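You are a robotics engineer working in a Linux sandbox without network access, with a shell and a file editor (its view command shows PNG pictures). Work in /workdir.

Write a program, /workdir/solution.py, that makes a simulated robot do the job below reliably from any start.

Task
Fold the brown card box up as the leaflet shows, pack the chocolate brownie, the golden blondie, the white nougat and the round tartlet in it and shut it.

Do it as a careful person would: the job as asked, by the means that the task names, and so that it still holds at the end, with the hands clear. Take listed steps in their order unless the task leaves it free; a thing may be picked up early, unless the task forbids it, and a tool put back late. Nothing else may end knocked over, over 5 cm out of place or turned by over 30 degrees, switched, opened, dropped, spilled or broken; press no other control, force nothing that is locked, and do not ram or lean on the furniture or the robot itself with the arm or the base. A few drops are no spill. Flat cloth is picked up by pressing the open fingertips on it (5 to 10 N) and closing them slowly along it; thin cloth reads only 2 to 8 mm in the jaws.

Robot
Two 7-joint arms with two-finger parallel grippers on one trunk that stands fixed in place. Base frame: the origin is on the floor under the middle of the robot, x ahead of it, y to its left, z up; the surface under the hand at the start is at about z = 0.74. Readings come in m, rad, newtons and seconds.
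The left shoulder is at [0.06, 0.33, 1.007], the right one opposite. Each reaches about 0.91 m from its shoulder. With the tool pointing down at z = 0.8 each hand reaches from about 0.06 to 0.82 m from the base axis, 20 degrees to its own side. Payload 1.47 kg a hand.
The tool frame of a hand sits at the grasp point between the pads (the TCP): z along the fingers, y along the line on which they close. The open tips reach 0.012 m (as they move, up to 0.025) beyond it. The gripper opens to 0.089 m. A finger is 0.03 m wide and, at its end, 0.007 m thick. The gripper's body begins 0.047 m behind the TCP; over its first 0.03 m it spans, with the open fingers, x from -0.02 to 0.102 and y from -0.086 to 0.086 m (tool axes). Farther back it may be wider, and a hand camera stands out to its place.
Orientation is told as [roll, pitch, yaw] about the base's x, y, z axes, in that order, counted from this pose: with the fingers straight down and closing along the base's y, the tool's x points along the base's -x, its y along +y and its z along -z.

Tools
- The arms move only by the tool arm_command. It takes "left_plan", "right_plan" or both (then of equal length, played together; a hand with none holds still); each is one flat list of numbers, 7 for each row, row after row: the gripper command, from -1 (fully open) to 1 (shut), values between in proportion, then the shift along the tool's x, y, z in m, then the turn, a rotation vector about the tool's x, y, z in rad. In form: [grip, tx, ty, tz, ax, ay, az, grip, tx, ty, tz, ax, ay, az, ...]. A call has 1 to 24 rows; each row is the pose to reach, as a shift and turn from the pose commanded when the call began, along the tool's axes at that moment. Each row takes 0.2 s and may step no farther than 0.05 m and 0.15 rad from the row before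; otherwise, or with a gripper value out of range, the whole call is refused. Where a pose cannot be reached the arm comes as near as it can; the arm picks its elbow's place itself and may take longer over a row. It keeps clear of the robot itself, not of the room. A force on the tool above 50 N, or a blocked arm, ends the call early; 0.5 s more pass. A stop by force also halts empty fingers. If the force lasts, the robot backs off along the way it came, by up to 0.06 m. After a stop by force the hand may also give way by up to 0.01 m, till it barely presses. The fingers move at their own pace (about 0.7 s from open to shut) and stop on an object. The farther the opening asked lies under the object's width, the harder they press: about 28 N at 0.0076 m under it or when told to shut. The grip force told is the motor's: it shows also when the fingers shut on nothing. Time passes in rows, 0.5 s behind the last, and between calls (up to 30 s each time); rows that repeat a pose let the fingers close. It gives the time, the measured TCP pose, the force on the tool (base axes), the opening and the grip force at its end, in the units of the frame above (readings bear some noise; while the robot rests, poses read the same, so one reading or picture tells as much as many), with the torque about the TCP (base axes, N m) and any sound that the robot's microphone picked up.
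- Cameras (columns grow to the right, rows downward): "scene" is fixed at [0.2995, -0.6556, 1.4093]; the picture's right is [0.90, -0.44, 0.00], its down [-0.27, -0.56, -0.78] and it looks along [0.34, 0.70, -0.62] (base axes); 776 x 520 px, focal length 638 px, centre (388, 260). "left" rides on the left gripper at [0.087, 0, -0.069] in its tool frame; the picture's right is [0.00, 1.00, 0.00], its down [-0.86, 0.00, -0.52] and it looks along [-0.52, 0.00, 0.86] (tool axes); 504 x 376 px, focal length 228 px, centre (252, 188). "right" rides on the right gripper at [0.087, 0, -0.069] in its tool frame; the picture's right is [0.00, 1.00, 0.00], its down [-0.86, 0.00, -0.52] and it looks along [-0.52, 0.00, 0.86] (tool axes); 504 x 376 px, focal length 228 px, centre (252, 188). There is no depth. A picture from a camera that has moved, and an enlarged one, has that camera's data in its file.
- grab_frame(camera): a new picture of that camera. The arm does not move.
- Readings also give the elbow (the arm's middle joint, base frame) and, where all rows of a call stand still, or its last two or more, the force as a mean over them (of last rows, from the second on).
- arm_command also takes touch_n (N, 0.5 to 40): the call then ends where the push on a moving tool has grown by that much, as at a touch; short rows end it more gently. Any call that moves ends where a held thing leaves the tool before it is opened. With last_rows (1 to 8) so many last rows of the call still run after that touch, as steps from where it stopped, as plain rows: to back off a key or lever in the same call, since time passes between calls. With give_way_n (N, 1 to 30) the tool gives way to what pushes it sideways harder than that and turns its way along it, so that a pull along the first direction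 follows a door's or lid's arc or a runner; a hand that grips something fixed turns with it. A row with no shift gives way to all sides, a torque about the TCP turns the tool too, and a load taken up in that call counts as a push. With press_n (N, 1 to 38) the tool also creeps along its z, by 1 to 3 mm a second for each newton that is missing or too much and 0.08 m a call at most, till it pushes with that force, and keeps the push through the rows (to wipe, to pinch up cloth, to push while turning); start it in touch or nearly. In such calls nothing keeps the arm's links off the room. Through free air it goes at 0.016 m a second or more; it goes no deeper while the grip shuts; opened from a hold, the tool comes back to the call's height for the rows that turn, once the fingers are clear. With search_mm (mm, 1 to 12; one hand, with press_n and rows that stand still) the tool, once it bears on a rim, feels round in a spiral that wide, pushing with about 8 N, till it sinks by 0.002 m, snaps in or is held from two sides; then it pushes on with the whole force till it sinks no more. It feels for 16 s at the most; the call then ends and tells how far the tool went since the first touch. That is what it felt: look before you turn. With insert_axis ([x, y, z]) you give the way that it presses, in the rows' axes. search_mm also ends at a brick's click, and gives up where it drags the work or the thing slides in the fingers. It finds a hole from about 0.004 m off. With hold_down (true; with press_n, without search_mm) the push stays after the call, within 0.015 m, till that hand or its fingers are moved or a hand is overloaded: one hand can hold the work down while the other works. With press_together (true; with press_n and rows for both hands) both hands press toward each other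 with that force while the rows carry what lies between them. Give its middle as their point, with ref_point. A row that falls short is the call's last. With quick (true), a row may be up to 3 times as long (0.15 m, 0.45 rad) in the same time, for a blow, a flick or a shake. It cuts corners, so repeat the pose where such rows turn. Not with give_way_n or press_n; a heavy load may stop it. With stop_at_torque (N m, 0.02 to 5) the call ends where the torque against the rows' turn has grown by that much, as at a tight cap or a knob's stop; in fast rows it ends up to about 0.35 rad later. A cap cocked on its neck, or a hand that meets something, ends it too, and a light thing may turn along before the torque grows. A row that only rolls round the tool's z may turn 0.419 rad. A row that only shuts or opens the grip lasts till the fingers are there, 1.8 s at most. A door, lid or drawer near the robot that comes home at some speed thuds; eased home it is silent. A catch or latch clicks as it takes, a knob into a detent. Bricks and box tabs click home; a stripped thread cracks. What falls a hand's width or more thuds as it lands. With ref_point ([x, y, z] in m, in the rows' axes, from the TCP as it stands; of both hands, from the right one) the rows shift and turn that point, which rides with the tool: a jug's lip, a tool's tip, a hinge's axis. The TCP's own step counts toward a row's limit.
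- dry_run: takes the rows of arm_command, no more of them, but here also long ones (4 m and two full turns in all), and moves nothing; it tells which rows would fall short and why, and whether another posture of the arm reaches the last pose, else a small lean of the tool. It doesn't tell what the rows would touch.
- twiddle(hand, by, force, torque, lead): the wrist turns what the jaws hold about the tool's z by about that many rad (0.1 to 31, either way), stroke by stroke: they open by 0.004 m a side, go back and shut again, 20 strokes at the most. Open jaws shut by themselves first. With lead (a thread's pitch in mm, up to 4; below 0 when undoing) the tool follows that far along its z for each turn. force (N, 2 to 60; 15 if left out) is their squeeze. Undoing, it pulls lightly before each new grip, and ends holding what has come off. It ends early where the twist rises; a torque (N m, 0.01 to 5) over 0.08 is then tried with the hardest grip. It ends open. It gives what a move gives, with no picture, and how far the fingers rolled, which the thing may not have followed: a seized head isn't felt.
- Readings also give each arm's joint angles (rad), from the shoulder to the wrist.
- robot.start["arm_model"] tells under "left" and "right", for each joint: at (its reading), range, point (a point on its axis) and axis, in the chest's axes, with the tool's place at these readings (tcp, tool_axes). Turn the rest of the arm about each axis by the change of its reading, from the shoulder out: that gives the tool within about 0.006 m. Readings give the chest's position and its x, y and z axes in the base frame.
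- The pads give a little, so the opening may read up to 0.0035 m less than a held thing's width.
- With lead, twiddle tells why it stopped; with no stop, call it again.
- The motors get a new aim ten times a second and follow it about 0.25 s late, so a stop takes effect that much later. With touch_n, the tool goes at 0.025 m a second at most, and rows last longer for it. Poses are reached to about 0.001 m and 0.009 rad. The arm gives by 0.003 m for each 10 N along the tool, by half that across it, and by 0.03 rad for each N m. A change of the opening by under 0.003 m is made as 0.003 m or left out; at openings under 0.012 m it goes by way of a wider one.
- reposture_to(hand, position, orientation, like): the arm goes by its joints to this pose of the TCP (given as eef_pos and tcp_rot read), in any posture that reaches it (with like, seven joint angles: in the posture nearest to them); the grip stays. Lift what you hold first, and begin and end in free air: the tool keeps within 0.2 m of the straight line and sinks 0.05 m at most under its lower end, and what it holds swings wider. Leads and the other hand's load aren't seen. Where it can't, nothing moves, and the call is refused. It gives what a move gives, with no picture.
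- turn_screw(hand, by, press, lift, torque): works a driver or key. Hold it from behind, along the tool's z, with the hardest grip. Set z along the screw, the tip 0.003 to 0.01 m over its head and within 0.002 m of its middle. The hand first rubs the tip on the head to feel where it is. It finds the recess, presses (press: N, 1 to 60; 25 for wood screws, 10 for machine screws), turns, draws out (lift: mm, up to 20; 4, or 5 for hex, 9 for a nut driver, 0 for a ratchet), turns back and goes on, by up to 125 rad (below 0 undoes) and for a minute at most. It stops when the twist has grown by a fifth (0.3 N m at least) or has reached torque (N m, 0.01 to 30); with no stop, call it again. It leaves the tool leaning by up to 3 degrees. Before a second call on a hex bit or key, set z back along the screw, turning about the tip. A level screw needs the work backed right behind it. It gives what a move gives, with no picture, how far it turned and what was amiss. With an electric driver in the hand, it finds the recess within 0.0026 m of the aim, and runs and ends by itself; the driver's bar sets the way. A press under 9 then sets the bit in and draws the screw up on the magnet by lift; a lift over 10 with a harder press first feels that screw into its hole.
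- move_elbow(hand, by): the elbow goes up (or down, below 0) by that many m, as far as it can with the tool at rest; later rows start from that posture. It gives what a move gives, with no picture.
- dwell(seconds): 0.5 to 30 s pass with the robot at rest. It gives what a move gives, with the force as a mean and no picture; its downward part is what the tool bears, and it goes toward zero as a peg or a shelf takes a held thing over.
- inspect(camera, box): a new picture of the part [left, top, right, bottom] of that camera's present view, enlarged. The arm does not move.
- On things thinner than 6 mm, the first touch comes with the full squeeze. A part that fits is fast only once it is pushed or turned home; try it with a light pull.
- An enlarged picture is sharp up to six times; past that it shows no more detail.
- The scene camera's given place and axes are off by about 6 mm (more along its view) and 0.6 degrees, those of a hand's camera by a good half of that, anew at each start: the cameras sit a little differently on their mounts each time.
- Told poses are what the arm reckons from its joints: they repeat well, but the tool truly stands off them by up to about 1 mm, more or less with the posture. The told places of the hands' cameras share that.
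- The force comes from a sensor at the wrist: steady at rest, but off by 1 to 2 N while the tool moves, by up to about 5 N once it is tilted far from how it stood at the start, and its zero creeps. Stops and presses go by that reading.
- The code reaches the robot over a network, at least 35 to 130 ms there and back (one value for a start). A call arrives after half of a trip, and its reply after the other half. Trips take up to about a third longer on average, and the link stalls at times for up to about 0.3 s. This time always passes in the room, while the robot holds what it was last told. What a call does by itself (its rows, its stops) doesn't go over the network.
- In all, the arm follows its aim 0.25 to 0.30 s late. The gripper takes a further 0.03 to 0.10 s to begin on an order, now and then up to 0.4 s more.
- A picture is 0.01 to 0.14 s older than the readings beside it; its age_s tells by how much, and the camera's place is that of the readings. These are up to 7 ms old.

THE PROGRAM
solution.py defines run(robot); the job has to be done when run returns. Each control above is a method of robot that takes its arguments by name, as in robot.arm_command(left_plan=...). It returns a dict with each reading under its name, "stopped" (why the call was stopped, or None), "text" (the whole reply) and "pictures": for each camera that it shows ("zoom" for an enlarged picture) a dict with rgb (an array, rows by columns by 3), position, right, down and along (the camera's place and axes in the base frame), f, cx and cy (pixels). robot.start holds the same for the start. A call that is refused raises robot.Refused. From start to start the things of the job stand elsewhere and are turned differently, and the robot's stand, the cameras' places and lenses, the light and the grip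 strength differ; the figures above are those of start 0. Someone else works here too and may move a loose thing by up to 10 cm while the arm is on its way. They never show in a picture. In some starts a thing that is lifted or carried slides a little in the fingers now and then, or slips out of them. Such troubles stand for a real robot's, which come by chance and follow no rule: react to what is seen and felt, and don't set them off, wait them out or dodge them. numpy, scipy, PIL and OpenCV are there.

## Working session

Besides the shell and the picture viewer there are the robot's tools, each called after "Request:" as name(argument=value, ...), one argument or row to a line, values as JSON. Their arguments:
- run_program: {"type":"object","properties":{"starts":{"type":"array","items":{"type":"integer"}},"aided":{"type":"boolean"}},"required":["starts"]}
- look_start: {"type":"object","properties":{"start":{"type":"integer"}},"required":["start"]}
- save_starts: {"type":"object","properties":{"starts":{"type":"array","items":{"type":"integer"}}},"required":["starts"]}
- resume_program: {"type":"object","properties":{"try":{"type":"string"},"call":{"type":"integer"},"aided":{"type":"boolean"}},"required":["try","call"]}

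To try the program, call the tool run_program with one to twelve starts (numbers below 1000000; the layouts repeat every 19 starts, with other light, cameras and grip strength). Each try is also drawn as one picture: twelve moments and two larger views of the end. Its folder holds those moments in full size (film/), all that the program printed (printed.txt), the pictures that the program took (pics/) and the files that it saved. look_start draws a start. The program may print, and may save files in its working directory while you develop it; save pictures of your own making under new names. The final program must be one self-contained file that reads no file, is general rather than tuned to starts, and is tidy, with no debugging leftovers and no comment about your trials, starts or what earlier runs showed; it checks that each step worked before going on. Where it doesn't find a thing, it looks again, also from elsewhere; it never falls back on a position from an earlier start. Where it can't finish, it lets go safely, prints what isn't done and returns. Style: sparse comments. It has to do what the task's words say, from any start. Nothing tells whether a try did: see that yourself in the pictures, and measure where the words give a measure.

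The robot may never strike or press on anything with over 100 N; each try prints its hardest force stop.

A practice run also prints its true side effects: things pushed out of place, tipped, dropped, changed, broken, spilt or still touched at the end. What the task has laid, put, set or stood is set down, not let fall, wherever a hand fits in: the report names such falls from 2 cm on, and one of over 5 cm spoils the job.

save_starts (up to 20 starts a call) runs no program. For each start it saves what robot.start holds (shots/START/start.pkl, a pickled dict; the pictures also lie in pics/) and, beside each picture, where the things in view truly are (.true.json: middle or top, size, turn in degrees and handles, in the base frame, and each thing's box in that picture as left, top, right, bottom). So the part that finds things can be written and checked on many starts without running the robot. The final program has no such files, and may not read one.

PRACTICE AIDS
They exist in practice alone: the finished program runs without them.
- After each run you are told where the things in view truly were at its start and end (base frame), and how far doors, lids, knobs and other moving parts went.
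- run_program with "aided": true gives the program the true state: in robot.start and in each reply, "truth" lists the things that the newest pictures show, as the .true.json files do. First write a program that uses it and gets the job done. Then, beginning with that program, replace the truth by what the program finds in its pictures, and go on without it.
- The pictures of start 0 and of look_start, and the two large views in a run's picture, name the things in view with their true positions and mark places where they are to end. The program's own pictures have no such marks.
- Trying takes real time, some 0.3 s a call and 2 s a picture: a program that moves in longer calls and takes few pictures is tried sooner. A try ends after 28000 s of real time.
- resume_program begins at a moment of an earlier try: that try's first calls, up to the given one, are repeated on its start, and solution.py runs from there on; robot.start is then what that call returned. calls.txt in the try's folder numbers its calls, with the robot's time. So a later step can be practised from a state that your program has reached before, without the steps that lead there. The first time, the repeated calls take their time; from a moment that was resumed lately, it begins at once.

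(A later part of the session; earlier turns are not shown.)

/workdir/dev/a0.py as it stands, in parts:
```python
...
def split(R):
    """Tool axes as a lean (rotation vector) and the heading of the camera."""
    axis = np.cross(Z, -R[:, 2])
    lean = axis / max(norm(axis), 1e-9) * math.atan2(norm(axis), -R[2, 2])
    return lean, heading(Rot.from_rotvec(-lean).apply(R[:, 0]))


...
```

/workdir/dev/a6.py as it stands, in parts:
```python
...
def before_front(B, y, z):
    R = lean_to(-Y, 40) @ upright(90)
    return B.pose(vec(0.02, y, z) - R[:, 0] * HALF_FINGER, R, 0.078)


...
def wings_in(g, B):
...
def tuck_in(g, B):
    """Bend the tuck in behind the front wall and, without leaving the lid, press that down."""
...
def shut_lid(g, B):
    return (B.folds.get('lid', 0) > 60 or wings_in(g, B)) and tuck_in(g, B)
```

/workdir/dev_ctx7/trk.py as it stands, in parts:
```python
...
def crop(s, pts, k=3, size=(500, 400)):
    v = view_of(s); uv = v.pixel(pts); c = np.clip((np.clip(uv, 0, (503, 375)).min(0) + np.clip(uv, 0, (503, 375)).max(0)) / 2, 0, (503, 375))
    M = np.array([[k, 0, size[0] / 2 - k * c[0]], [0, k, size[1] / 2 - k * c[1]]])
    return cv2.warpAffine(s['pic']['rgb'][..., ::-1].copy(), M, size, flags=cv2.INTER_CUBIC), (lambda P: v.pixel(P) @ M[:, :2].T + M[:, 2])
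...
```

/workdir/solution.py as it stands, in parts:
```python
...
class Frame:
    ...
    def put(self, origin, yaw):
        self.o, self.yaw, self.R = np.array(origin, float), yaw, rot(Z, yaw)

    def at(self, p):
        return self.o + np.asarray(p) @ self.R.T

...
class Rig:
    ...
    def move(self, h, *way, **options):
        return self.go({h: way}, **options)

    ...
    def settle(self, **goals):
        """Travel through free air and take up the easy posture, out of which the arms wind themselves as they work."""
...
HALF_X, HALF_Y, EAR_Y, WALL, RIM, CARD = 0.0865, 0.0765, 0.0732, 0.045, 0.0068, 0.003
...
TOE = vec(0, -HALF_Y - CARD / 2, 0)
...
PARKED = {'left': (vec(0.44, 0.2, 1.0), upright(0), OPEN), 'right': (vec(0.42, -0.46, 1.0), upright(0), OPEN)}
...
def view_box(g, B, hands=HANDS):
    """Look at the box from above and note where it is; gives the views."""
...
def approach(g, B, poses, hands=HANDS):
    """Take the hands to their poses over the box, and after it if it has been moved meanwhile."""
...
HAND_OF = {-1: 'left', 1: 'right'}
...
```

```bash
cd /workdir; sed -n 900,1364p solution.py
```

```text
    hinge = vec(side * HALF_X, end * (EAR_Y + 0.002), CARD / 2)

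    def outer(n, t, z=0.009):
        return B.pose(hinge + (-side * n, end * t, z), lean_to(side * X, 10) @ R, 0.04, side * X)

    def inner(n, t, w, height=0.026):
        return B.pose(hinge + end * t * Y + up * height + inward * n, lean_to(side * X, 5) @ R, w, inward)

    g.move(h, outer(-0.022, 0.042, 0.085), outer(-0.022, 0.042), step=0.02)
    g.move(h, outer(0.015, 0.038), outer(0.036, 0.021), STAY, STAY, step=0.008)
    g.move(h, outer(0.015, clear, 0.015), inner(0.022, clear, 0.05), step=0.015)
    g.move(h, inner(0.026, 0.005, 0.05), inner(0.026, -0.032, 0.04), inner(tight - CARD / 2, -0.032, tight), STAY, step=0.008)
    crease_in(g)
    g.move(h, inner(0.03, -0.03, 0.032), inner(0.03, 0.02, 0.032), inner(0.022, 0.04, 0.04), inner(0.015, 0.04, 0.04, 0.085), step=0.012)


def fold_ears(g, B, side):
    h, other, (spot, R) = HAND_OF[side], HAND_OF[-side], holding(side)
    approach(g, B, lambda: {other: B.pose((*spot, 0.09), R, 0), h: B.pose((side * 0.1, 0, 0.1), upright(90), 0.06)})
    hold(g, B, other, spot, R, (0, 0, -15))
    for end in (-1, 1):
        if B.folds.get(('ear', side, end), 0) < 74:
            fold_ear(g, B, side, end)
    let_go(g, other)
    views = view_box(g, B)
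    gauge(views, B, ('side', side), range(50, 100, 2))
    return min([gauge(views, B, ('ear', side, end), range(40, 116, 3)) for end in (-1, 1)]) >= 74


# The front wall, rolled over the ears until its tabs click into the slots

def raise_front(g, B):
    h, spot, R = 'left', (0.005, 0.045), lean_to(X + Y / 2, 22) @ upright(0)
    edge = Crease(g, B, h, vec(0, -HALF_Y - 0.048, 0), -Y, 0.0485, 180)
    for _ in range(3):
        g.travel(left=edge.ready(0.1))
        approach(g, B, lambda: dict(left=edge.ready(0.1), right=B.pose((*spot, 0.09), R, 0)))
        overhang = B.edge + 0.2 - B.o[0]
        if overhang < 0.012:
            break
        hold(g, B, 'right', spot, R, (0, 0, -8))
        g.shift('right', X * overhang + g.give('right', 3 * X), step=0.012)
        let_go(g, 'right')
        B.put(B.o + X * overhang, B.yaw)
        view_box(g, B)
    hold(g, B, 'right', spot, R, (0, -6, -32))
    edge.lift(55)
    c = Crease(g, B, h, vec(-0.035, -HALF_Y, 0), -Y, 0.0965, 180)
    g.move(h, c.pad(0.11, 0.005, 25))
    zero = g.force(h)
    g.move(h, c.pad(0.080, 0.009, 25), step=0.006)
    g.move(h, *[c.pad(0.076 * cos(a), 0.076 * sin(a), 25, 0.03) for a in range(15, 105, 8)], step=0.012)
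    g.move(h, *[c.pad(-0.003 + 0.031 * cos(a), 0.053 + 0.031 * sin(a), 25, 0.025) for a in (135, 150, 165, 180)], step=0.006)
    return norm(g.force(h) - zero) > 2.5


def bear_down(g, h, force, zero):
    with suppress(Failed):
        for _ in range(18):
            missing = force - norm(g.force(h) - zero)
            if missing < 1.5:
                break
            g.shift(h, min(1, missing / 8) * (g.give(h, -4 * Z) * (1, 1, 0) - 0.003 * Z), step=0.002)
    crease_in(g)


def roll_front(g, B):
    h, clicks = 'left', g.clicks

    def locked():
        return g.clicks >= clicks + 2

    def finger(y, z, tilt, w):
        return B.pose((-0.035, y - HALF_Y, z), lean_to(-Y, tilt) @ lean_to(-X, 8) @ upright(180), w, Y)

    g.move(h, finger(0.037, 0.056, 15, 0.003), STAY, STAY, finger(0.036, 0.055, -8, 0.003))
    g.move(h, *[finger(0.036, 0.0545, -10, w) for w in np.linspace(0.01, 0.064, 14)], STAY)
    g.move(h, finger(0.035, 0.052, 25, 0.064), finger(0.034, 0.050, 30, 0.041), step=0.003)
    let_go(g, 'right')
    for y, z in ((0.033, 0.043), (0.031, 0.036), (0.028, 0.029), (0.022, 0.023), (0.014, 0.018), (0.007, 0.014), (0, 0.01)):
        across = vec(y + 0.002, max(0, z - 0.026))
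        g.move(h, finger(y, z, heading(across), norm(across)), STAY, step=0.006)
    on_rim = lambda z: B.pose((0.045, 0.004 - HALF_Y, z), lean_to(X, 15) @ upright(0), 0)
    g.travel(right=on_rim(0.09))
    g.move('right', on_rim(0.056))
    zero = g.force('right')
    for force in (40, 45, 45):
        if not locked():
            bear_down(g, 'right', force, zero)
    g.move(h, (None, None, 0.02), STAY, STAY)
    for _ in range(2):
        bear_down(g, 'right', 45, zero)
    let_go(g, 'right', 0.12)
    g.move(h, (None, None, 0.035), STAY, STAY)
    g.shift(h, Z * 0.1)
    B.folds.update({'front': 90, 'rim': 87, 'inner': 93, ('side', -1): 89, ('side', 1): 89, ('ear', -1, -1): 90, ('ear', 1, -1): 90})
    return locked()


# Back wall, lid wings and tuck flap: the left hand tips the tray up, the right one bends each flap

REST = 45


def lid_axes(back, lid):
    """The lid's crease, the way along the lid and its inward normal."""
    hinge, way, _, normal = unfold({'back': back, 'lid': lid})['lid']
    return hinge, way, normal


def slanted(out, along, slant):
    """Tool axes for a pinch on a flap, the hand's back turned from the flap's way toward `along`."""
    back, camera = out * cos(slant) + along * sin(slant), along * cos(slant) - out * sin(slant)
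    return np.column_stack([camera, np.cross(-back, camera), -back])


def on_front(B, w=0.0, off=0.0):
    R = lean_to(-X, 30) @ upright(0)
    return B.pose(vec(-0.03, 0.003 - HALF_Y, 0.018) - R[:, 2] * off, R, w)


def on_wing(B, side, back, fold, w=0.0, off=0.0):
    o, along, inward = lid_axes(back, 0)
    out = side * X * cos(fold) + inward * sin(fold)
    R = slanted(out, along, 45)
    return B.pose(o + side * LID_X * X + along * 0.092 + out * 0.021 - R[:, 2] * off, R, w)


def on_tuck(B, back, fold, w=0.0, off=0.0):
    o, along, inward = lid_axes(back, 0)
    out = along * cos(fold) + inward * sin(fold)
    R = slanted(out, X, 25)
    return B.pose(o + along * LID + out * 0.016 - R[:, 2] * off, R, w)


class Tray:
    """The tray in the left hand. Its state: x and y of the front wall's foot, yaw, and how far it is tipped forward."""

    def __init__(self, g, B):
        self.g, self.B, self.state = g, B, vec(*B.at(TOE)[:2], B.yaw, 0)

    def frame(self):
        x, y, yaw, tip = self.state
        return pinned(TOE, (x, y, TABLE), yaw, tip)

    def check(self):
        if not 0.005 < self.g.width('left') < 0.014:
            raise Failed('the tray is not held')

    def carry(self, goal, right=None, start=(), end=()):
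        """Move the tray while the right hand, on a flap, takes its folds from `start` to `end`."""
        self.check()
        a, b = np.r_[self.state, start], np.r_[goal, end]
        ways = {'left': [], 'right': []} if right else {'left': []}
        for t in shares(max(2, math.ceil(np.abs((b - a) / (0.02, 0.02, 5, 5, 5, 5)[:len(a)]).max()))):
            now = a + (b - a) * t
            self.state = now[:4]
            ways['left'].append(on_front(self.frame()))
            if right:
                ways['right'].append(right(self.frame(), *now[4:]))
        self.B.put(pinned(TOE, (*goal[:2], TABLE), goal[2]).o, goal[2])
        self.g.go(ways)
        self.check()

    def pinch(self, at):
        g, F = self.g, self.frame()
        p, R, w = at(F, 0.08, 0.06)
        g.travel(right=(p + Z * 0.03, R, w))
        g.move('right', (p, R, w), at(F, 0.08, 0), step=0.025)
        g.move('right', *[at(F, w, 0) for w in (0.065, 0.05, 0.035, 0.02, 0)], STAY, STAY, STAY)
        if not 0.0015 < g.width('right') < 0.006:
            raise Failed('a flap of the lid is not in the fingers')

    def unpinch(self, at):
        F = self.frame()
        self.g.move('right', at(F, 0.03, 0), STAY, STAY, at(F, 0.03, 0.09))
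        self.g.shift('right', Z * 0.06)

    def bend_back(self, x, y):
        first, back = (min(x + 0.03, max(x, self.B.far - 0.4)), y, -115), REST if 'back' in self.B.folds else -3
        self.carry((*first, 0))
        self.carry((*first, max(0, 42 - back)))
        self.pinch(lambda F, w, off: on_wing(F, 1, back, 10, w, off))
        wall = lambda F, fold: on_wing(F, 1, fold, 10)
        self.carry((*first, 0), wall, [back], [90])
        self.B.folds['back'] = 40
        crease_in(self.g)
        self.carry((x, y, -100, 30), wall, [90], [REST])

    def bend_wing(self, side):
        wing = lambda F, fold: on_wing(F, side, REST, fold)
        self.carry(self.state, wing, [10], [95])
        self.B.folds['wing', side] = 54
        crease_in(self.g)
        self.carry(self.state, wing, [95], [57])
        self.unpinch(lambda F, w, off: on_wing(F, side, REST, 57, w, off))

    def bend_tuck(self, *place):
        self.carry((*place, 40))
        self.pinch(lambda F, w, off: on_tuck(F, REST, 5, w, off))
        self.carry((*place, 10), on_tuck, [REST, 5], [REST, 75])
        self.carry((*place, 0), on_tuck, [REST, 75], [42, 120])
        self.B.folds['tuck'] = 70
        crease_in(self.g)
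        self.carry((*place, 0), on_tuck, [42, 120], [42, 70])
        self.unpinch(lambda F, w, off: on_tuck(F, 42, 70, w, off))


def bend_flaps(g, B):
    x, y = max(B.edge + 0.04, min(0.42, B.far - 0.4)), min(-0.15, B.side - 0.1)
    view_box(g, B)
    g.settle(right=PARKED['right'])
    approach(g, B, lambda: dict(left=on_front(B, 0.035, 0.11)), ['left'])
    g.move('left', on_front(B, 0.035), step=0.02)
    g.move('left', on_front(B), STAY, STAY, STAY)
    tray = Tray(g, B)
    try:
        if ('wing', 1) not in B.folds:
            tray.bend_back(x, y)
            tray.bend_wing(1)
        if ('wing', -1) not in B.folds:
            tray.carry((x, -0.25, -85, 38))
            tray.pinch(lambda F, w, off: on_wing(F, -1, REST, 10, w, off))
            tray.bend_wing(-1)
        if 'tuck' not in B.folds:
            tray.bend_tuck(x, min(y, -0.18), -95)
    except Failed:
        g.back_off('right')
        tray.carry((*tray.state[:3], 0))
        raise
    tray.carry((min(x, max(0.42, B.edge + 0.012)), min(-0.15, B.side - 0.125), -105, 0))
    g.move('left', on_front(B, 0.03), STAY, STAY, on_front(B, 0.03, 0.09))
    g.settle(right=PARKED['right'])
    B.floor = floor_view(view_box(g, B, ['left'])[0], B)
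    return True


# Packing

GRASP = lean_to(-Y, 15) @ upright(90)


def grasp_frame(F, name, others):
    """The bake's frame, turned so that the fingers keep clear of its neighbours and the arm reaches it."""
    size, is_round, _ = BAKES[name]
    easy = heading(F.o[:2] - SHOULDER['left']) - 90

    def merit(G):
        room = [norm((G.at((s * (size / 2 + 0.012), 0, 0)) - p)[:2]) for s in (-1, 1) for p in others]
        return min(room + [0.055]) - 0.00005 * abs(G.yaw - easy)

    return max((Frame(F.o, wrap(F.yaw + a, easy, 180)) for a in range(0, 180, 15 if is_round else 90)), key=merit)


def hover_over(g, B, name):
    F, others = B.bakes[name], []
    for _ in range(6):
        G = grasp_frame(F, name, others)
        g.travel(left=G.pose((0, 0, 0.07), GRASP, OPEN))
        view = g.look('left')
        F, fit = max((spot_bake(view, name, F.o, 0.12, foot) for foot in (BOARD, FLOOR)), key=lambda found: found[1])
        if fit < 0.55:
            F = find_bake(g, B, name)
            continue
        others = [N.o for N, fit in (spot_bake(view, n, F.o, 0.08, F.o[2]) for n in BAKES if n != name)
                  if fit > 0.5 and norm(N.o - F.o) > 0.04]
        B.bakes[name] = grasp_frame(F, name, others)
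        if norm((F.o - G.o)[:2]) < 0.012 and abs(B.bakes[name].yaw - G.yaw) < 20:
            return B.bakes[name], view
    raise Failed(f'the {name} cannot be made out from near by')


def hold_width(name):
    """An opening that holds a bake without denting it."""
    size, is_round, _ = BAKES[name]
    return size - (0.0068 if is_round else 0.0055)


def reach_round(g, B, name):
    """Set the open fingers down on both sides of a bake and feel for the board; gives the bake's frame on what it lies on."""
    w, earlier = BAKES[name][0] + 0.018, []
    for _ in range(5):
        F, view = hover_over(g, B, name)
        F.o[2] = BOARD
        g.move('left', F.pose((0, 0, 0.045), GRASP, w), STAY, STAY, F.pose((0, 0, 0.036), GRASP, w), step=0.015)
        if not g.move('left', F.pose((0, 0, 0.008), GRASP, w), step=0.004, touch_n=3):
            if not g.move('left', F.pose((0, 0, 0), GRASP, w), step=0.001, touch_n=3):
                F.o[2] = FLOOR
            g.move('left', (*F.pose((0, 0, 0.006), GRASP, hold_width(name))[:2], w))
            if unmoved(view, g.look('left', masked=False), F) or any(norm(F.o - p) < 0.004 for p in earlier):
                return F
            earlier = [F.o]
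        g.shift('left', Z * 0.06, step=0.015)
    raise Failed(f'the fingers do not get round the {name}')


def carry_bake(g, B, name):
    """Carry a bake low to a free place; if it is lost on the way, the hand is lowered and opened where it is."""
    h, place = 'left', B.free[0]
    F, w, R = reach_round(g, B, name), hold_width(name), lean_to(-np.sign(place[0]) * X, 6) @ GRASP
    g.move(h, (None, None, w))
    with suppress(Failed):
        clear = 0.068 if F.o[2] == FLOOR else 0.053
        g.move(h, F.pose((0, 0, 0.02), GRASP, w), F.pose((0, 0, TABLE + clear - F.o[2]), GRASP, w), step=0.012, holding=h)
        way = [B.pose((x, place[1], z), R, w) for x, z in ((-0.16, clear), (-0.135, 0.068), (place[0], 0.068))]
        g.move(h, *g.swing(h, way[0]), *way[1:], STAY, holding=h)
    with suppress(Failed):
        g.shift(h, Z * (B.pose(0.014 * Z, R, w)[0] - g.cmd[h][0]), step=0.005, touch_n=4, holding=h)
    p, S = g.pose(h)
    B.bakes[name] = Frame((*(p + S[:, 2] * tip_reach(w))[:2], FLOOR), split(S)[1] - 90)
    g.move(h, (None, None, BAKES[name][0] + 0.005), STAY, STAY)
    g.shift(h, -0.075 * S[:, 2], step=0.015)


def pack_bake(g, B, name):
    def place():
        return next((p for p in B.free if norm(B.local(B.bakes[name].o)[:2] - p) < 0.018), None)

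    if not place():
        carry_bake(g, B, name)
    floor = floor_view(view_box(g, B, ['left'])[0], B)
    at = landed(B.floor, floor)
    if at is None:
        B.bakes[name] = find_bake(g, B, name)
        return False
    B.bakes[name].o[:2] = B.at(at)[:2]
    if not place():
        return False
    B.free.remove(place())
    B.floor = floor
    return True


# Shutting

LID_EDGES = [('wing', -1), ('wing', 1), 'tuck']


def astride(B, side, back, lid, w, rise=0.0):
    """A hand over the lid's side edge: its inner fingertip on the lid, the outer one beside the wing."""
    o, along, inward = lid_axes(back, lid)
    touch = o + along * LID - Z * 0.015 if back + lid < 90 else o + along * (LID - 0.02)
    R = lean_to(side * X, 38) @ upright(90 - 10 * side)
    return B.pose(touch - inward * CARD / 2 + vec(side * 0.047, 0.015, rise), R, w, -side * X)


def before_front(B, y, z):
    R = lean_to(-Y, 40) @ upright(90)
    return B.pose(vec(0.02, y, z) - R[:, 0] * HALF_FINGER, R, 0.078)


def raise_lid(g, B):
    approach(g, B, lambda: dict(left=before_front(B, -0.11, 0.12), right=astride(B, 1, 30, 0, 0.08, 0.13)))
    g.go({'left': [before_front(B, -0.095, 0.04), before_front(B, -0.079, 0.04)], 'right': [astride(B, 1, 30, 0, 0.08)]}, step=0.02)
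    g.move('right', *[astride(B, 1, 30 + 60 * t, 8 * t, 0.08) for t in np.linspace(0, 1, 10)])
    g.move('right', *[astride(B, 1, 90, a, 0.08) for a in range(12, 45, 4)])
    crease_in(g)
    g.move('right', *[astride(B, 1, 90, a, 0.08) for a in (40, 36)])
    B.folds.update(back=88, lid=36)


def wings_in(g, B):
    view_box(g, B)
    raise_lid(g, B)
    p, R, w = astride(B, -1, 90, 36, 0.08)
    g.move('left', before_front(B, -0.11, 0.06), B.pose((-0.15, -0.14, 0.1), lean_to(-X - Y, 25) @ upright(90), 0.08),
           (p + B.R @ (-0.03, 0.02, 0.04), R, w))
    g.move('left', astride(B, -1, 90, 36, 0.08), step=0.015)

    def both(*steps):
        g.go({h: [(p + g.give(h, B.R @ X * -side * push), R, w)
                  for lid, opening, push in steps for p, R, w in [astride(B, side, 90, lid, opening)]]
              for side, h in HAND_OF.items()})

    both(*[(36, w, push) for w, push in ((0.072, 0), (0.064, 1), (0.058, 2), (0.053, 4), (0.048, 6), (0.048, 6), (0.048, 6))],
         *[(a, 0.048, 6) for a in np.linspace(37, 70, 16)])
    crease_in(g)
    both((70, 0.052, 3), (70, 0.058, 0), (70, 0.064, 0))
    g.go({h: [(g.cmd[h][0] + B.R @ (side * 0.03, 0, 0.1), None, None)] for side, h in HAND_OF.items()}, step=0.02)
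    B.put(B.at(-0.02 * Y), B.yaw)
    B.folds.update({'back': 91, 'lid': 68, ('wing', -1): 87, ('wing', 1): 87})
    return gauge(view_box(g, B), B, 'lid', range(40, 92), LID_EDGES) > 60


def behind_back(B, gap, z):
    return B.pose((0, HALF_Y + CARD / 2 + HALF_FINGER + gap, z), lean_to(X, 5) @ upright(90), 0.07)


def over_tuck(B, lid, ahead, rise=0.0, lean=40, w=0.026):
    """The left hand over the lid's front edge: one fingertip on the lid, the other before the tuck."""
    o, along, _ = lid_axes(90, lid)
    tip = o + along * LID + vec(0, 0.0185 - ahead, rise + CARD / 2 + 0.0185 * along[2] / along[1])
    return B.pose(tip, lean_to(-Y, lean) @ upright(0), w, Y)


def tuck_in(g, B):
    """Bend the tuck in behind the front wall and, without leaving the lid, press that down."""
    lid = min(B.folds['lid'], 75)
    approach(g, B, lambda: dict(right=behind_back(B, 0.02, 0.15), left=over_tuck(B, lid + 2, 0.06, 0.08)))
    stop = behind_back(B, -0.001, 0.015)
    g.go({'right': [behind_back(B, 0.02, 0.015), stop], 'left': [over_tuck(B, lid, 0.06, 0.004)]}, step=0.02)
    g.move('left', over_tuck(B, lid, 0.02, 0.004), step=0.008)
    g.stiffly(left=over_tuck(B, lid + 2, -0.005), right=stop)
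    lead = g.cmd['left'][0] - over_tuck(B, lid + 2, -0.005)[0]
    g.move('left', *[(over_tuck(B, a, -0.005)[0] + lead, None, None) for a in np.linspace(lid + 3, 80, 4)], step=0.004)
    g.go({'left': [over_tuck(B, 81, -0.005, 0, lean, w) for lean, w in ((35, 0.03), (28, 0.033), (22, 0.04), (20, 0.048), (20, 0.055))],
          'right': [behind_back(B, 0.02, 0.02), behind_back(B, 0.03, 0.06)]}, step=0.008)
    g.move('left', over_tuck(B, 96, -0.005, 0, 20, 0.055), step=0.004, touch_n=8)
    crease_in(g)
    g.shift('left', Z * 0.04, step=0.008)
    B.folds.update(lid=89, tuck=91)
    views = view_box(g, B)
    return gauge(views, B, 'lid', range(60, 94), LID_EDGES) > 85 and showing(views, B, B.folds, ['rim']) > 0.3


def shut_lid(g, B):
    return (B.folds.get('lid', 0) > 60 or wings_in(g, B)) and tuck_in(g, B)


def lay_out(g, B):
    survey(g, B)
    bring(g, B)
    calibrate(g, B)
    return True


def finish(g, B):
    g.settle(**PARKED)
    return True


STEPS = [('laying the blank out', 3, lay_out),
         ('raising the right wall', 3, raise_side, 1),
         ('raising the left wall', 3, raise_side, -1),
         ('folding the left ears in', 3, fold_ears, -1),
         ('folding the right ears in', 3, fold_ears, 1),
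         ('raising the front wall', 3, raise_front),
         ('locking the front wall', 1, roll_front),
         ('bending the lid up', 3, bend_flaps),
         *[(f'packing the {name}', 5, pack_bake, name) for name in BAKES],
         ('shutting the lid', 3, shut_lid),
         ('taking the hands away', 1, finish)]


def attempt(g, B, tries, step, *args):
    """Gives None once a step has worked, else why it has not; after a miss the hands let go and rise."""
    for _ in range(tries):
        try:
            if step(g, B, *args):
                return None
            why = 'the check afterwards fails'
        except (Failed, g.robot.Refused) as error:
            why = str(error)
        g.withdraw()
    return why


def run(robot):
    g, B = Rig(robot), Box()
    for i, (title, *step) in enumerate(STEPS):
        why = attempt(g, B, *step)
        if why:
            print(f'Gave up {title}: {why}. Not done:', ', '.join(later[0] for later in STEPS[i:-1]) or 'nothing else')
            return
    print('The box is folded, packed and shut.')
```

```bash
cd /workdir; cat > dev/sheet.py <<'E'
import sys,glob,os,re
from PIL import Image, ImageDraw
run=sys.argv[1]
dirs=sorted(glob.glob(f'runs/{run}_start*'))
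W,H=336,250
A=Image.new('RGB',(W*4,H*((len(dirs)+3)//4)));E=A.copy()
for i,d in enumerate(dirs):
    pics=sorted(glob.glob(d+'/pics/*.png'),key=lambda p:int(os.path.basename(p).split('_')[0]))
    names=[os.path.basename(p).split('_')[1][:-4] for p in pics]
    # last left-only view (left followed directly by one zoom)
    ks=[k for k in range(1,len(pics)) if names[k]=='zoom' and names[k-1]=='left']
    im=Image.open(pics[ks[-1]]).convert('RGB').resize((W,H));ImageDraw.Draw(im).text((4,4),d[-3:]+f' n={len(ks)}',fill='yellow')
    A.paste(im,(i%4*W,i//4*H))
    kz=[k for k in range(len(pics)) if names[k]=='zoom']
    im=Image.open(pics[kz[-2]]).convert('RGB').resize((W,H));ImageDraw.Draw(im).text((4,4),d[-3:],fill='yellow')
    E.paste(im,(i%4*W,i//4*H))
    t=open(d+'/calls.txt').read()
    print(d,len(ks),set(re.sub(r'^\d+ [\d.]+ s ','',l) for l in t.splitlines()))
A.save('view/packed.png');E.save('view/ends.png')
E
python dev/sheet.py 074
```

```text
runs/074_start100 5 {'reposture_to', 'dwell', 'grab_frame', 'arm_command', 'inspect'}
runs/074_start101 5 {'reposture_to', 'dwell', 'grab_frame', 'arm_command', 'inspect'}
runs/074_start102 5 {'reposture_to', 'dwell', 'grab_frame', 'arm_command', 'inspect'}
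runs/074_start103 5 {'reposture_to', 'dwell', 'grab_frame', 'arm_command', 'inspect'}
runs/074_start104 5 {'reposture_to', 'dwell', 'grab_frame', 'arm_command', 'inspect'}
runs/074_start105 5 {'reposture_to', 'dwell', 'grab_frame', 'arm_command', 'inspect'}
runs/074_start106 5 {'reposture_to', 'dwell', 'grab_frame', 'arm_command', 'inspect'}
runs/074_start107 5 {'reposture_to', 'dwell', 'grab_frame', 'arm_command', 'inspect'}
runs/074_start108 5 {'reposture_to', 'dwell', 'grab_frame', 'arm_command', 'inspect'}
runs/074_start109 5 {'reposture_to', 'dwell', 'grab_frame', 'arm_command', 'inspect'}
runs/074_start110 5 {'reposture_to', 'dwell', 'grab_frame', 'arm_command', 'inspect'}
runs/074_start111 5 {'reposture_to', 'dwell', 'grab_frame', 'arm_command', 'inspect'}
```

View /workdir/view/packed.png

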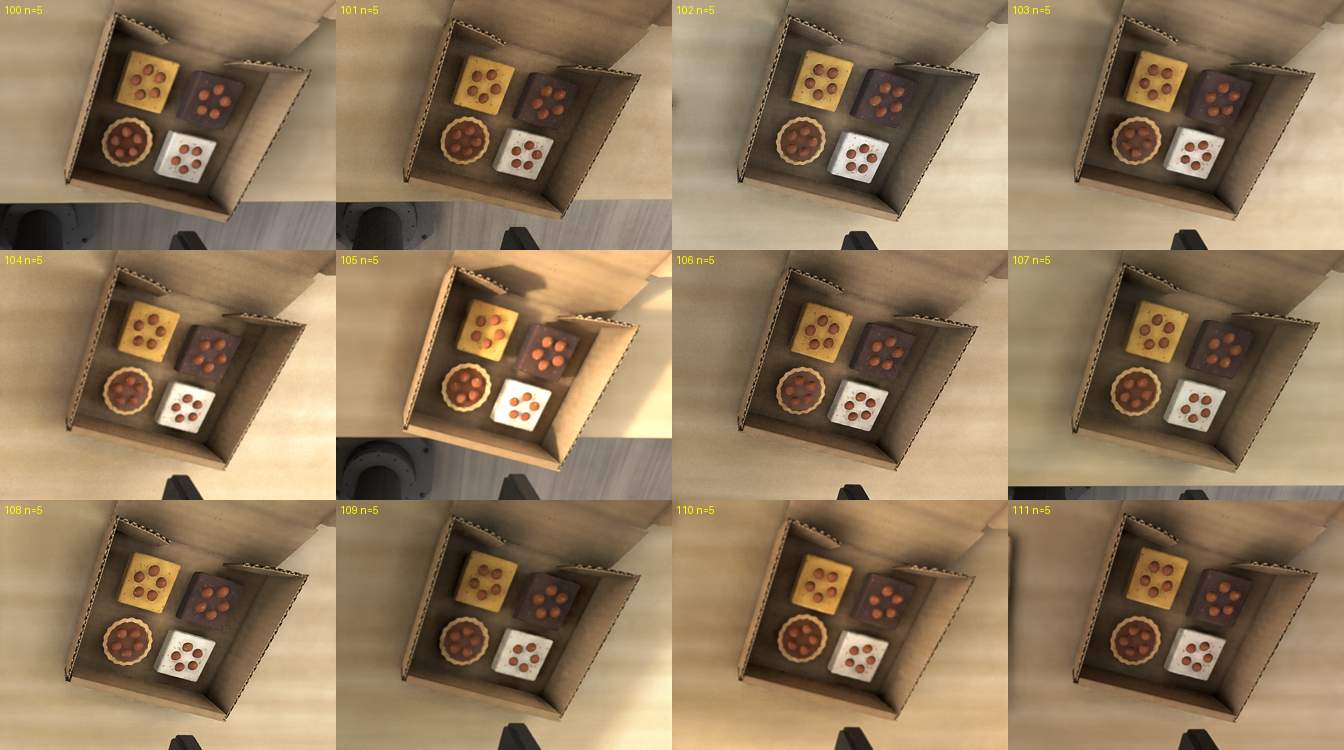

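View /workdir/view/ends.png

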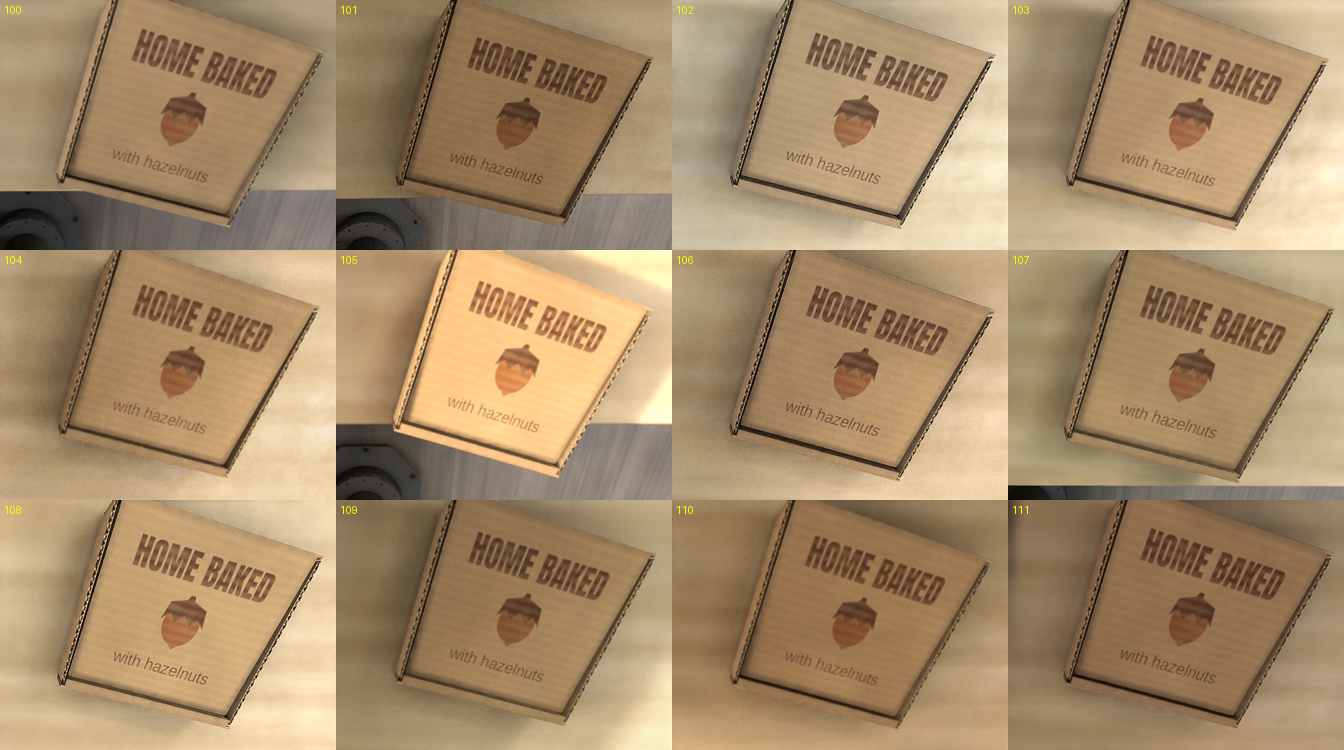

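```bash
cd /workdir; cp -r dev dev_ctx9 2>/dev/null; python - <<'E'
p='dev/a6.py'; s=open(p).read()
old='''def shut_lid(g, B):
    return (B.folds.get('lid', 0) > 60 or wings_in(g, B)) and tuck_in(g, B)
'''
new=old+'''

def push_in(g, B):
    """Slide the shut box in from the table's edge, if it stands over that."""
    def overhang():
        return B.edge - min(B.at(TOE + side * HALF_X * X)[0] for side in HAND_OF)

    if overhang() > -0.005:
        g.settle(right=PARKED['right'])
        approach(g, B, lambda: dict(left=before_front(B, -0.11, 0.12)), ['left'])
        slide = max(0, overhang() + 0.02)
        g.move('left', before_front(B, -0.1, 0.032), step=0.02)
        g.move('left', before_front(B, TOE[1] + slide, 0.032), step=0.005, touch_n=12)
        B.put(B.at(Y * slide), B.yaw)
        g.move('left', before_front(B, -0.11, 0.04), before_front(B, -0.11, 0.12), step=0.02)
        view_box(g, B)
    return overhang() < 0
'''
assert s.count(old)==1
open(p,'w').write(s.replace(old,new))
p='dev/a7.py'; s=open(p).read()
old="""         ('shutting the lid', 3, shut_lid),
"""
assert s.count(old)==1
open(p,'w').write(s.replace(old,old+"""         ('pushing the box in from the edge', 2, push_in),
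"""))
E
cat dev/a[0-7].py > solution.py; python -m py_compile solution.py; diff dev/final_candidate_1.py solution.py
```

```text
1318a1319,1335
> def push_in(g, B):
>     """Slide the shut box in from the table's edge, if it stands over that."""
>     def overhang():
>         return B.edge - min(B.at(TOE + side * HALF_X * X)[0] for side in HAND_OF)
> 
>     if overhang() > -0.005:
>         g.settle(right=PARKED['right'])
>         approach(g, B, lambda: dict(left=before_front(B, -0.11, 0.12)), ['left'])
>         slide = max(0, overhang() + 0.02)
>         g.move('left', before_front(B, -0.1, 0.032), step=0.02)
>         g.move('left', before_front(B, TOE[1] + slide, 0.032), step=0.005, touch_n=12)
>         B.put(B.at(Y * slide), B.yaw)
>         g.move('left', before_front(B, -0.11, 0.04), before_front(B, -0.11, 0.12), step=0.02)
>         view_box(g, B)
>     return overhang() < 0
> 
> 
1340a1358
>          ('pushing the box in from the edge', 2, push_in),
```

Request:
run_program(
  starts=[100,101,105],
  aided=false,
)

```text
start 100: the program ran to its end; ended at 808 s after 479 calls; force stops 0; side effects: none; picture: runs/075_start100/film.png
truly, at the start (base frame, m): brown card box middle [0.587, -0.106, 0.741], turned 179.0 degrees; chocolate brownie middle [0.61, 0.195, 0.76], turned 34.0 degrees; brown card box inside top [0.587, -0.107, 0.743], turned 179.0 degrees; golden blondie middle [0.688, 0.24, 0.76], turned 24.0 degrees; white nougat middle [0.565, 0.273, 0.76], turned 27.0 degrees; round tartlet middle [0.642, 0.318, 0.76], turned 30.0 degrees; brown card box right side middle [0.477, -0.104, 0.741], turned to 0.0 degrees (shut 90.0, open 0.0); brown card box right back ear middle [0.477, -0.203, 0.741], turned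 to 0.0 degrees (shut 90.0, open 0.0); brown card box right front ear middle [0.479, -0.003, 0.741], turned to -0.0 degrees (shut 90.0, open 0.0); brown card box front wall middle [0.588, -0.006, 0.741], turned to -0.0 degrees (shut 90.0, open 0.0); brown card box back wall middle [0.585, -0.205, 0.741], turned to -0.0 degrees (shut 90.0, open 0.0); brown card box wall top middle [0.588, 0.019, 0.741], turned to -0.0 degrees (shut 90.0, open 0.0); brown card box inner wall middle [0.588, 0.045, 0.741], turned to 0.0 degrees (shut 90.0, open 0.0); brown card box right lid wing middle [0.485, -0.301, 0.741], turned to 0.0 degrees (shut 90.0, open 0.0); brown card box left side middle [0.696, -0.107, 0.741], turned to 0.0 degrees (shut 90.0, open 0.0); brown card box lid middle [0.584, -0.299, 0.741], turned to 0.0 degrees (shut 90.0, open 0.0)
truly, at the end (base frame, m): brown card box inside top [0.508, -0.171, 0.743], turned -104.0 degrees; brown card box right side middle [0.486, -0.255, 0.764], turned to 89.7 degrees (shut 90.0, open 0.0); brown card box right lid wing middle [0.49, -0.252, 0.766], turned to 87.6 degrees (shut 90.0, open 0.0); square board middle [0.626, 0.256, 0.745], turned 30.0 degrees; brown card box right front ear middle [0.421, -0.21, 0.764], turned to 89.6 degrees (shut 90.0, open 0.0); brown card box right back ear middle [0.561, -0.247, 0.764], turned to 94.9 degrees (shut 90.0, open 0.0); brown card box lid middle [0.511, -0.172, 0.783], turned to 93.1 degrees (shut 90.0, open 0.0); brown card box wall top middle [0.435, -0.154, 0.787], turned to 89.4 degrees (shut 90.0, open 0.0); brown card box left side middle [0.527, -0.087, 0.764], turned to 89.7 degrees (shut 90.0, open 0.0); brown card box left lid wing middle [0.529, -0.091, 0.766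], turned to 87.6 degrees (shut 90.0, open 0.0); brown card box inner wall middle [0.439, -0.155, 0.764], turned to 89.7 degrees (shut 90.0, open 0.0); brown card box lid flap middle [0.442, -0.155, 0.762], turned to 87.0 degrees (shut 90.0, open 0.0); brown card box front wall middle [0.432, -0.153, 0.764], turned to 89.4 degrees (shut 90.0, open 0.0); brown card box back wall middle [0.581, -0.189, 0.764], turned to 89.6 degrees (shut 90.0, open 0.0)
truly, parts that move: brown card box right side turns from 90 (shut) to 0 (open) degrees: 0 at the start, 0 to 140.8 on the way, 89.7 at the end; brown card box right back ear turns from 90 (shut) to 0 (open) degrees: 0 at the start, -13.4 to 162 on the way, 94.9 at the end; brown card box right front ear turns from 90 (shut) to 0 (open) degrees: -0 at the start, -13.4 to 147.6 on the way, 89.6 at the end; brown card box front wall turns from 90 (shut) to 0 (open) degrees: -0 at the start, -0.1 to 92 on the way, 89.4 at the end; brown card box back wall turns from 90 (shut) to 0 (open) degrees: -0 at the start, -2.1 to 90.7 on the way, 89.6 at the end; brown card box wall top turns from 90 (shut) to 0 (open) degrees: -0 at the start, -0.1 to 93.8 on the way, 89.4 at the end; brown card box inner wall turns from 90 (shut) to 0 (open) degrees: 0 at the start, 0 to 124.1 on the way, 89.7 at the end; brown card box right lid wing turns from 90 (shut) to 0 (open) degrees: 0 at the start, 0 to 98 on the way, 87.6 at the end
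The box is folded, packed and shut.

start 101: the program ran to its end; ended at 860 s after 504 calls; force stops 0; side effects: none; picture: runs/075_start101/film.png
truly, at the start (base frame, m): brown card box middle [0.559, -0.205, 0.741], turned 149.0 degrees; chocolate brownie middle [0.738, 0.231, 0.76], turned 142.0 degrees; brown card box inside top [0.558, -0.206, 0.743], turned 149.0 degrees; golden blondie middle [0.672, 0.292, 0.76], turned 132.0 degrees; white nougat middle [0.678, 0.165, 0.76], turned 135.0 degrees; round tartlet middle [0.611, 0.225, 0.76], turned 138.0 degrees; brown card box right side middle [0.465, -0.149, 0.741], turned to 0.0 degrees (shut 90.0, open 0.0); brown card box right back ear middle [0.415, -0.233, 0.741], turned to 0.0 degrees (shut 90.0, open 0.0); brown card box right front ear middle [0.518, -0.061, 0.741], turned to -0.0 degrees (shut 90.0, open 0.0); brown card box right lid wing middle [0.373, -0.322, 0.741], turned to 0.0 degrees (shut 90.0, open 0.0); brown card box back wall middle [0.508, -0.29, 0.741], turned to -0.0 degrees (shut 90.0, open 0.0); brown card box front wall middle [0.61, -0.12, 0.741], turned to -0.0 degrees (shut 90.0, open 0.0); brown card box wall top middle [0.623, -0.097, 0.741], turned to -0.0 degrees (shut 90.0, open 0.0); square board middle [0.675, 0.228, 0.745], turned 138.0 degrees; brown card box inner wall middle [0.637, -0.076, 0.741], turned to 0.0 degrees (shut 90.0, open 0.0); brown card box lid middle [0.46, -0.371, 0.741], turned to -0.0 degrees (shut 90.0, open 0.0)
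truly, at the end (base frame, m): brown card box inside top [0.514, -0.174, 0.743], turned -104.0 degrees; brown card box right side middle [0.491, -0.258, 0.764], turned to 89.7 degrees (shut 90.0, open 0.0); brown card box right lid wing middle [0.495, -0.255, 0.766], turned to 87.6 degrees (shut 90.0, open 0.0); brown card box right front ear middle [0.427, -0.212, 0.764], turned to 89.6 degrees (shut 90.0, open 0.0); brown card box right back ear middle [0.566, -0.251, 0.764], turned to 95.1 degrees (shut 90.0, open 0.0); square board middle [0.675, 0.228, 0.745], turned 138.0 degrees; brown card box lid middle [0.518, -0.175, 0.783], turned to 92.9 degrees (shut 90.0, open 0.0); brown card box wall top middle [0.441, -0.156, 0.787], turned to 88.8 degrees (shut 90.0, open 0.0); brown card box inner wall middle [0.445, -0.157, 0.764], turned to 90.2 degrees (shut 90.0, open 0.0); brown card box left side middle [0.534, -0.09, 0.764], turned to 89.7 degrees (shut 90.0, open 0.0); brown card box front wall middle [0.438, -0.155, 0.764], turned to 89.4 degrees (shut 90.0, open 0.0); brown card box lid flap middle [0.448, -0.158, 0.762], turned to 87.3 degrees (shut 90.0, open 0.0); brown card box left lid wing middle [0.536, -0.094, 0.766], turned to 87.6 degrees (shut 90.0, open 0.0); brown card box back wall middle [0.587, -0.193, 0.764], turned to 89.8 degrees (shut 90.0, open 0.0)
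truly, parts that move: brown card box right side turns from 90 (shut) to 0 (open) degrees: 0 at the start, 0 to 140.4 on the way, 89.7 at the end; brown card box right back ear turns from 90 (shut) to 0 (open) degrees: 0 at the start, -12.5 to 162.8 on the way, 95.1 at the end; brown card box right front ear turns from 90 (shut) to 0 (open) degrees: -0 at the start, -12.5 to 148.8 on the way, 89.6 at the end; brown card box right lid wing turns from 90 (shut) to 0 (open) degrees: 0 at the start, 0 to 97.1 on the way, 87.6 at the end; brown card box back wall turns from 90 (shut) to 0 (open) degrees: -0 at the start, -2.1 to 90.7 on the way, 89.8 at the end; brown card box front wall turns from 90 (shut) to 0 (open) degrees: -0 at the start, -0.1 to 92.1 on the way, 89.4 at the end; brown card box wall top turns from 90 (shut) to 0 (open) degrees: -0 at the start, -0.1 to 93.2 on the way, 88.8 at the end; brown card box inner wall turns from 90 (shut) to 0 (open) degrees: 0 at the start, 0 to 123.9 on the way, 90.2 at the end
The box is folded, packed and shut.

start 105: the program ran to its end; ended at 838 s after 497 calls; force stops 0; side effects: none; picture: runs/075_start105/film.png
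truly, at the start (base frame, m): brown card box middle [0.623, -0.272, 0.741], turned -155.0 degrees; chocolate brownie middle [0.675, 0.223, 0.76], turned 173.0 degrees; brown card box inside top [0.624, -0.273, 0.743], turned -155.0 degrees; golden blondie middle [0.587, 0.24, 0.76], turned 163.0 degrees; white nougat middle [0.659, 0.135, 0.76], turned 166.0 degrees; round tartlet middle [0.57, 0.151, 0.76], turned 169.0 degrees; square board middle [0.623, 0.187, 0.745], turned 169.0 degrees; brown card box right front ear middle [0.482, -0.225, 0.741], turned to -0.0 degrees (shut 90.0, open 0.0); brown card box inner wall middle [0.56, -0.135, 0.741], turned to 0.0 degrees (shut 90.0, open 0.0); brown card box wall top middle [0.571, -0.158, 0.741], turned to -0.0 degrees (shut 90.0, open 0.0); brown card box front wall middle [0.582, -0.181, 0.741], turned to -0.0 degrees (shut 90.0, open 0.0); brown card box right side middle [0.524, -0.317, 0.741], turned to 0.0 degrees (shut 90.0, open 0.0)
truly, at the end (base frame, m): brown card box inside top [0.563, -0.182, 0.743], turned -106.0 degrees; square board middle [0.623, 0.187, 0.745], turned 169.0 degrees; brown card box right side middle [0.537, -0.265, 0.764], turned to 89.7 degrees (shut 90.0, open 0.0); brown card box right lid wing middle [0.542, -0.262, 0.766], turned to 87.6 degrees (shut 90.0, open 0.0); brown card box right front ear middle [0.475, -0.217, 0.764], turned to 89.6 degrees (shut 90.0, open 0.0); brown card box right back ear middle [0.613, -0.26, 0.764], turned to 94.7 degrees (shut 90.0, open 0.0); brown card box wall top middle [0.491, -0.161, 0.787], turned to 89.5 degrees (shut 90.0, open 0.0); brown card box lid middle [0.567, -0.183, 0.783], turned to 93.3 degrees (shut 90.0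, open 0.0); brown card box inner wall middle [0.494, -0.162, 0.764], turned to 89.6 degrees (shut 90.0, open 0.0); brown card box front wall middle [0.487, -0.16, 0.764], turned to 89.4 degrees (shut 90.0, open 0.0); brown card box lid flap middle [0.498, -0.163, 0.762], turned to 86.7 degrees (shut 90.0, open 0.0); brown card box left side middle [0.585, -0.098, 0.764], turned to 89.8 degrees (shut 90.0, open 0.0); brown card box left lid wing middle [0.587, -0.103, 0.766], turned to 87.6 degrees (shut 90.0, open 0.0); brown card box back wall middle [0.635, -0.203, 0.764], turned to 89.3 degrees (shut 90.0, open 0.0)
truly, parts that move: brown card box right front ear turns from 90 (shut) to 0 (open) degrees: -0 at the start, -10.8 to 147.6 on the way, 89.6 at the end; brown card box inner wall turns from 90 (shut) to 0 (open) degrees: 0 at the start, 0 to 123.1 on the way, 89.6 at the end; brown card box wall top turns from 90 (shut) to 0 (open) degrees: -0 at the start, -0 to 93.6 on the way, 89.5 at the end; brown card box front wall turns from 90 (shut) to 0 (open) degrees: -0 at the start, -0.1 to 92.6 on the way, 89.4 at the end; brown card box right side turns from 90 (shut) to 0 (open) degrees: 0 at the start, 0 to 139.6 on the way, 89.7 at the end; brown card box right back ear turns from 90 (shut) to 0 (open) degrees: 0 at the start, -10.8 to 161.1 on the way, 94.7 at the end; brown card box back wall turns from 90 (shut) to 0 (open) degrees: -0 at the start, -2.1 to 90.7 on the way, 89.3 at the end; brown card box right lid wing turns from 90 (shut) to 0 (open) degrees: 0 at the start, 0 to 97.7 on the way, 87.6 at the end
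The box is folded, packed and shut.
```

```bash
cd /workdir; cat dev/a[0-7].py | cmp - solution.py && cmp solution.py runs/075_start105/solution.py && echo same; python dev/sheet.py 075 >/dev/null; python - <<'E'
from PIL import Image
import glob
fs=[sorted(glob.glob(f'/workdir/runs/075_start{s}/film/*.png'))[-1] for s in (100,101,105)]
ims=[Image.open(f).convert('RGB') for f in fs]
E=Image.open('/workdir/view/ends.png').crop((0,0,1008,250))
o=Image.new('RGB',(1500,335+372))
for i,im in enumerate(ims): o.paste(im.resize((500,335)),(i*500,0))
o.paste(E.resize((1500,372)),(0,335)); o.save('/workdir/view/o.png')
E
```

```text
same
```

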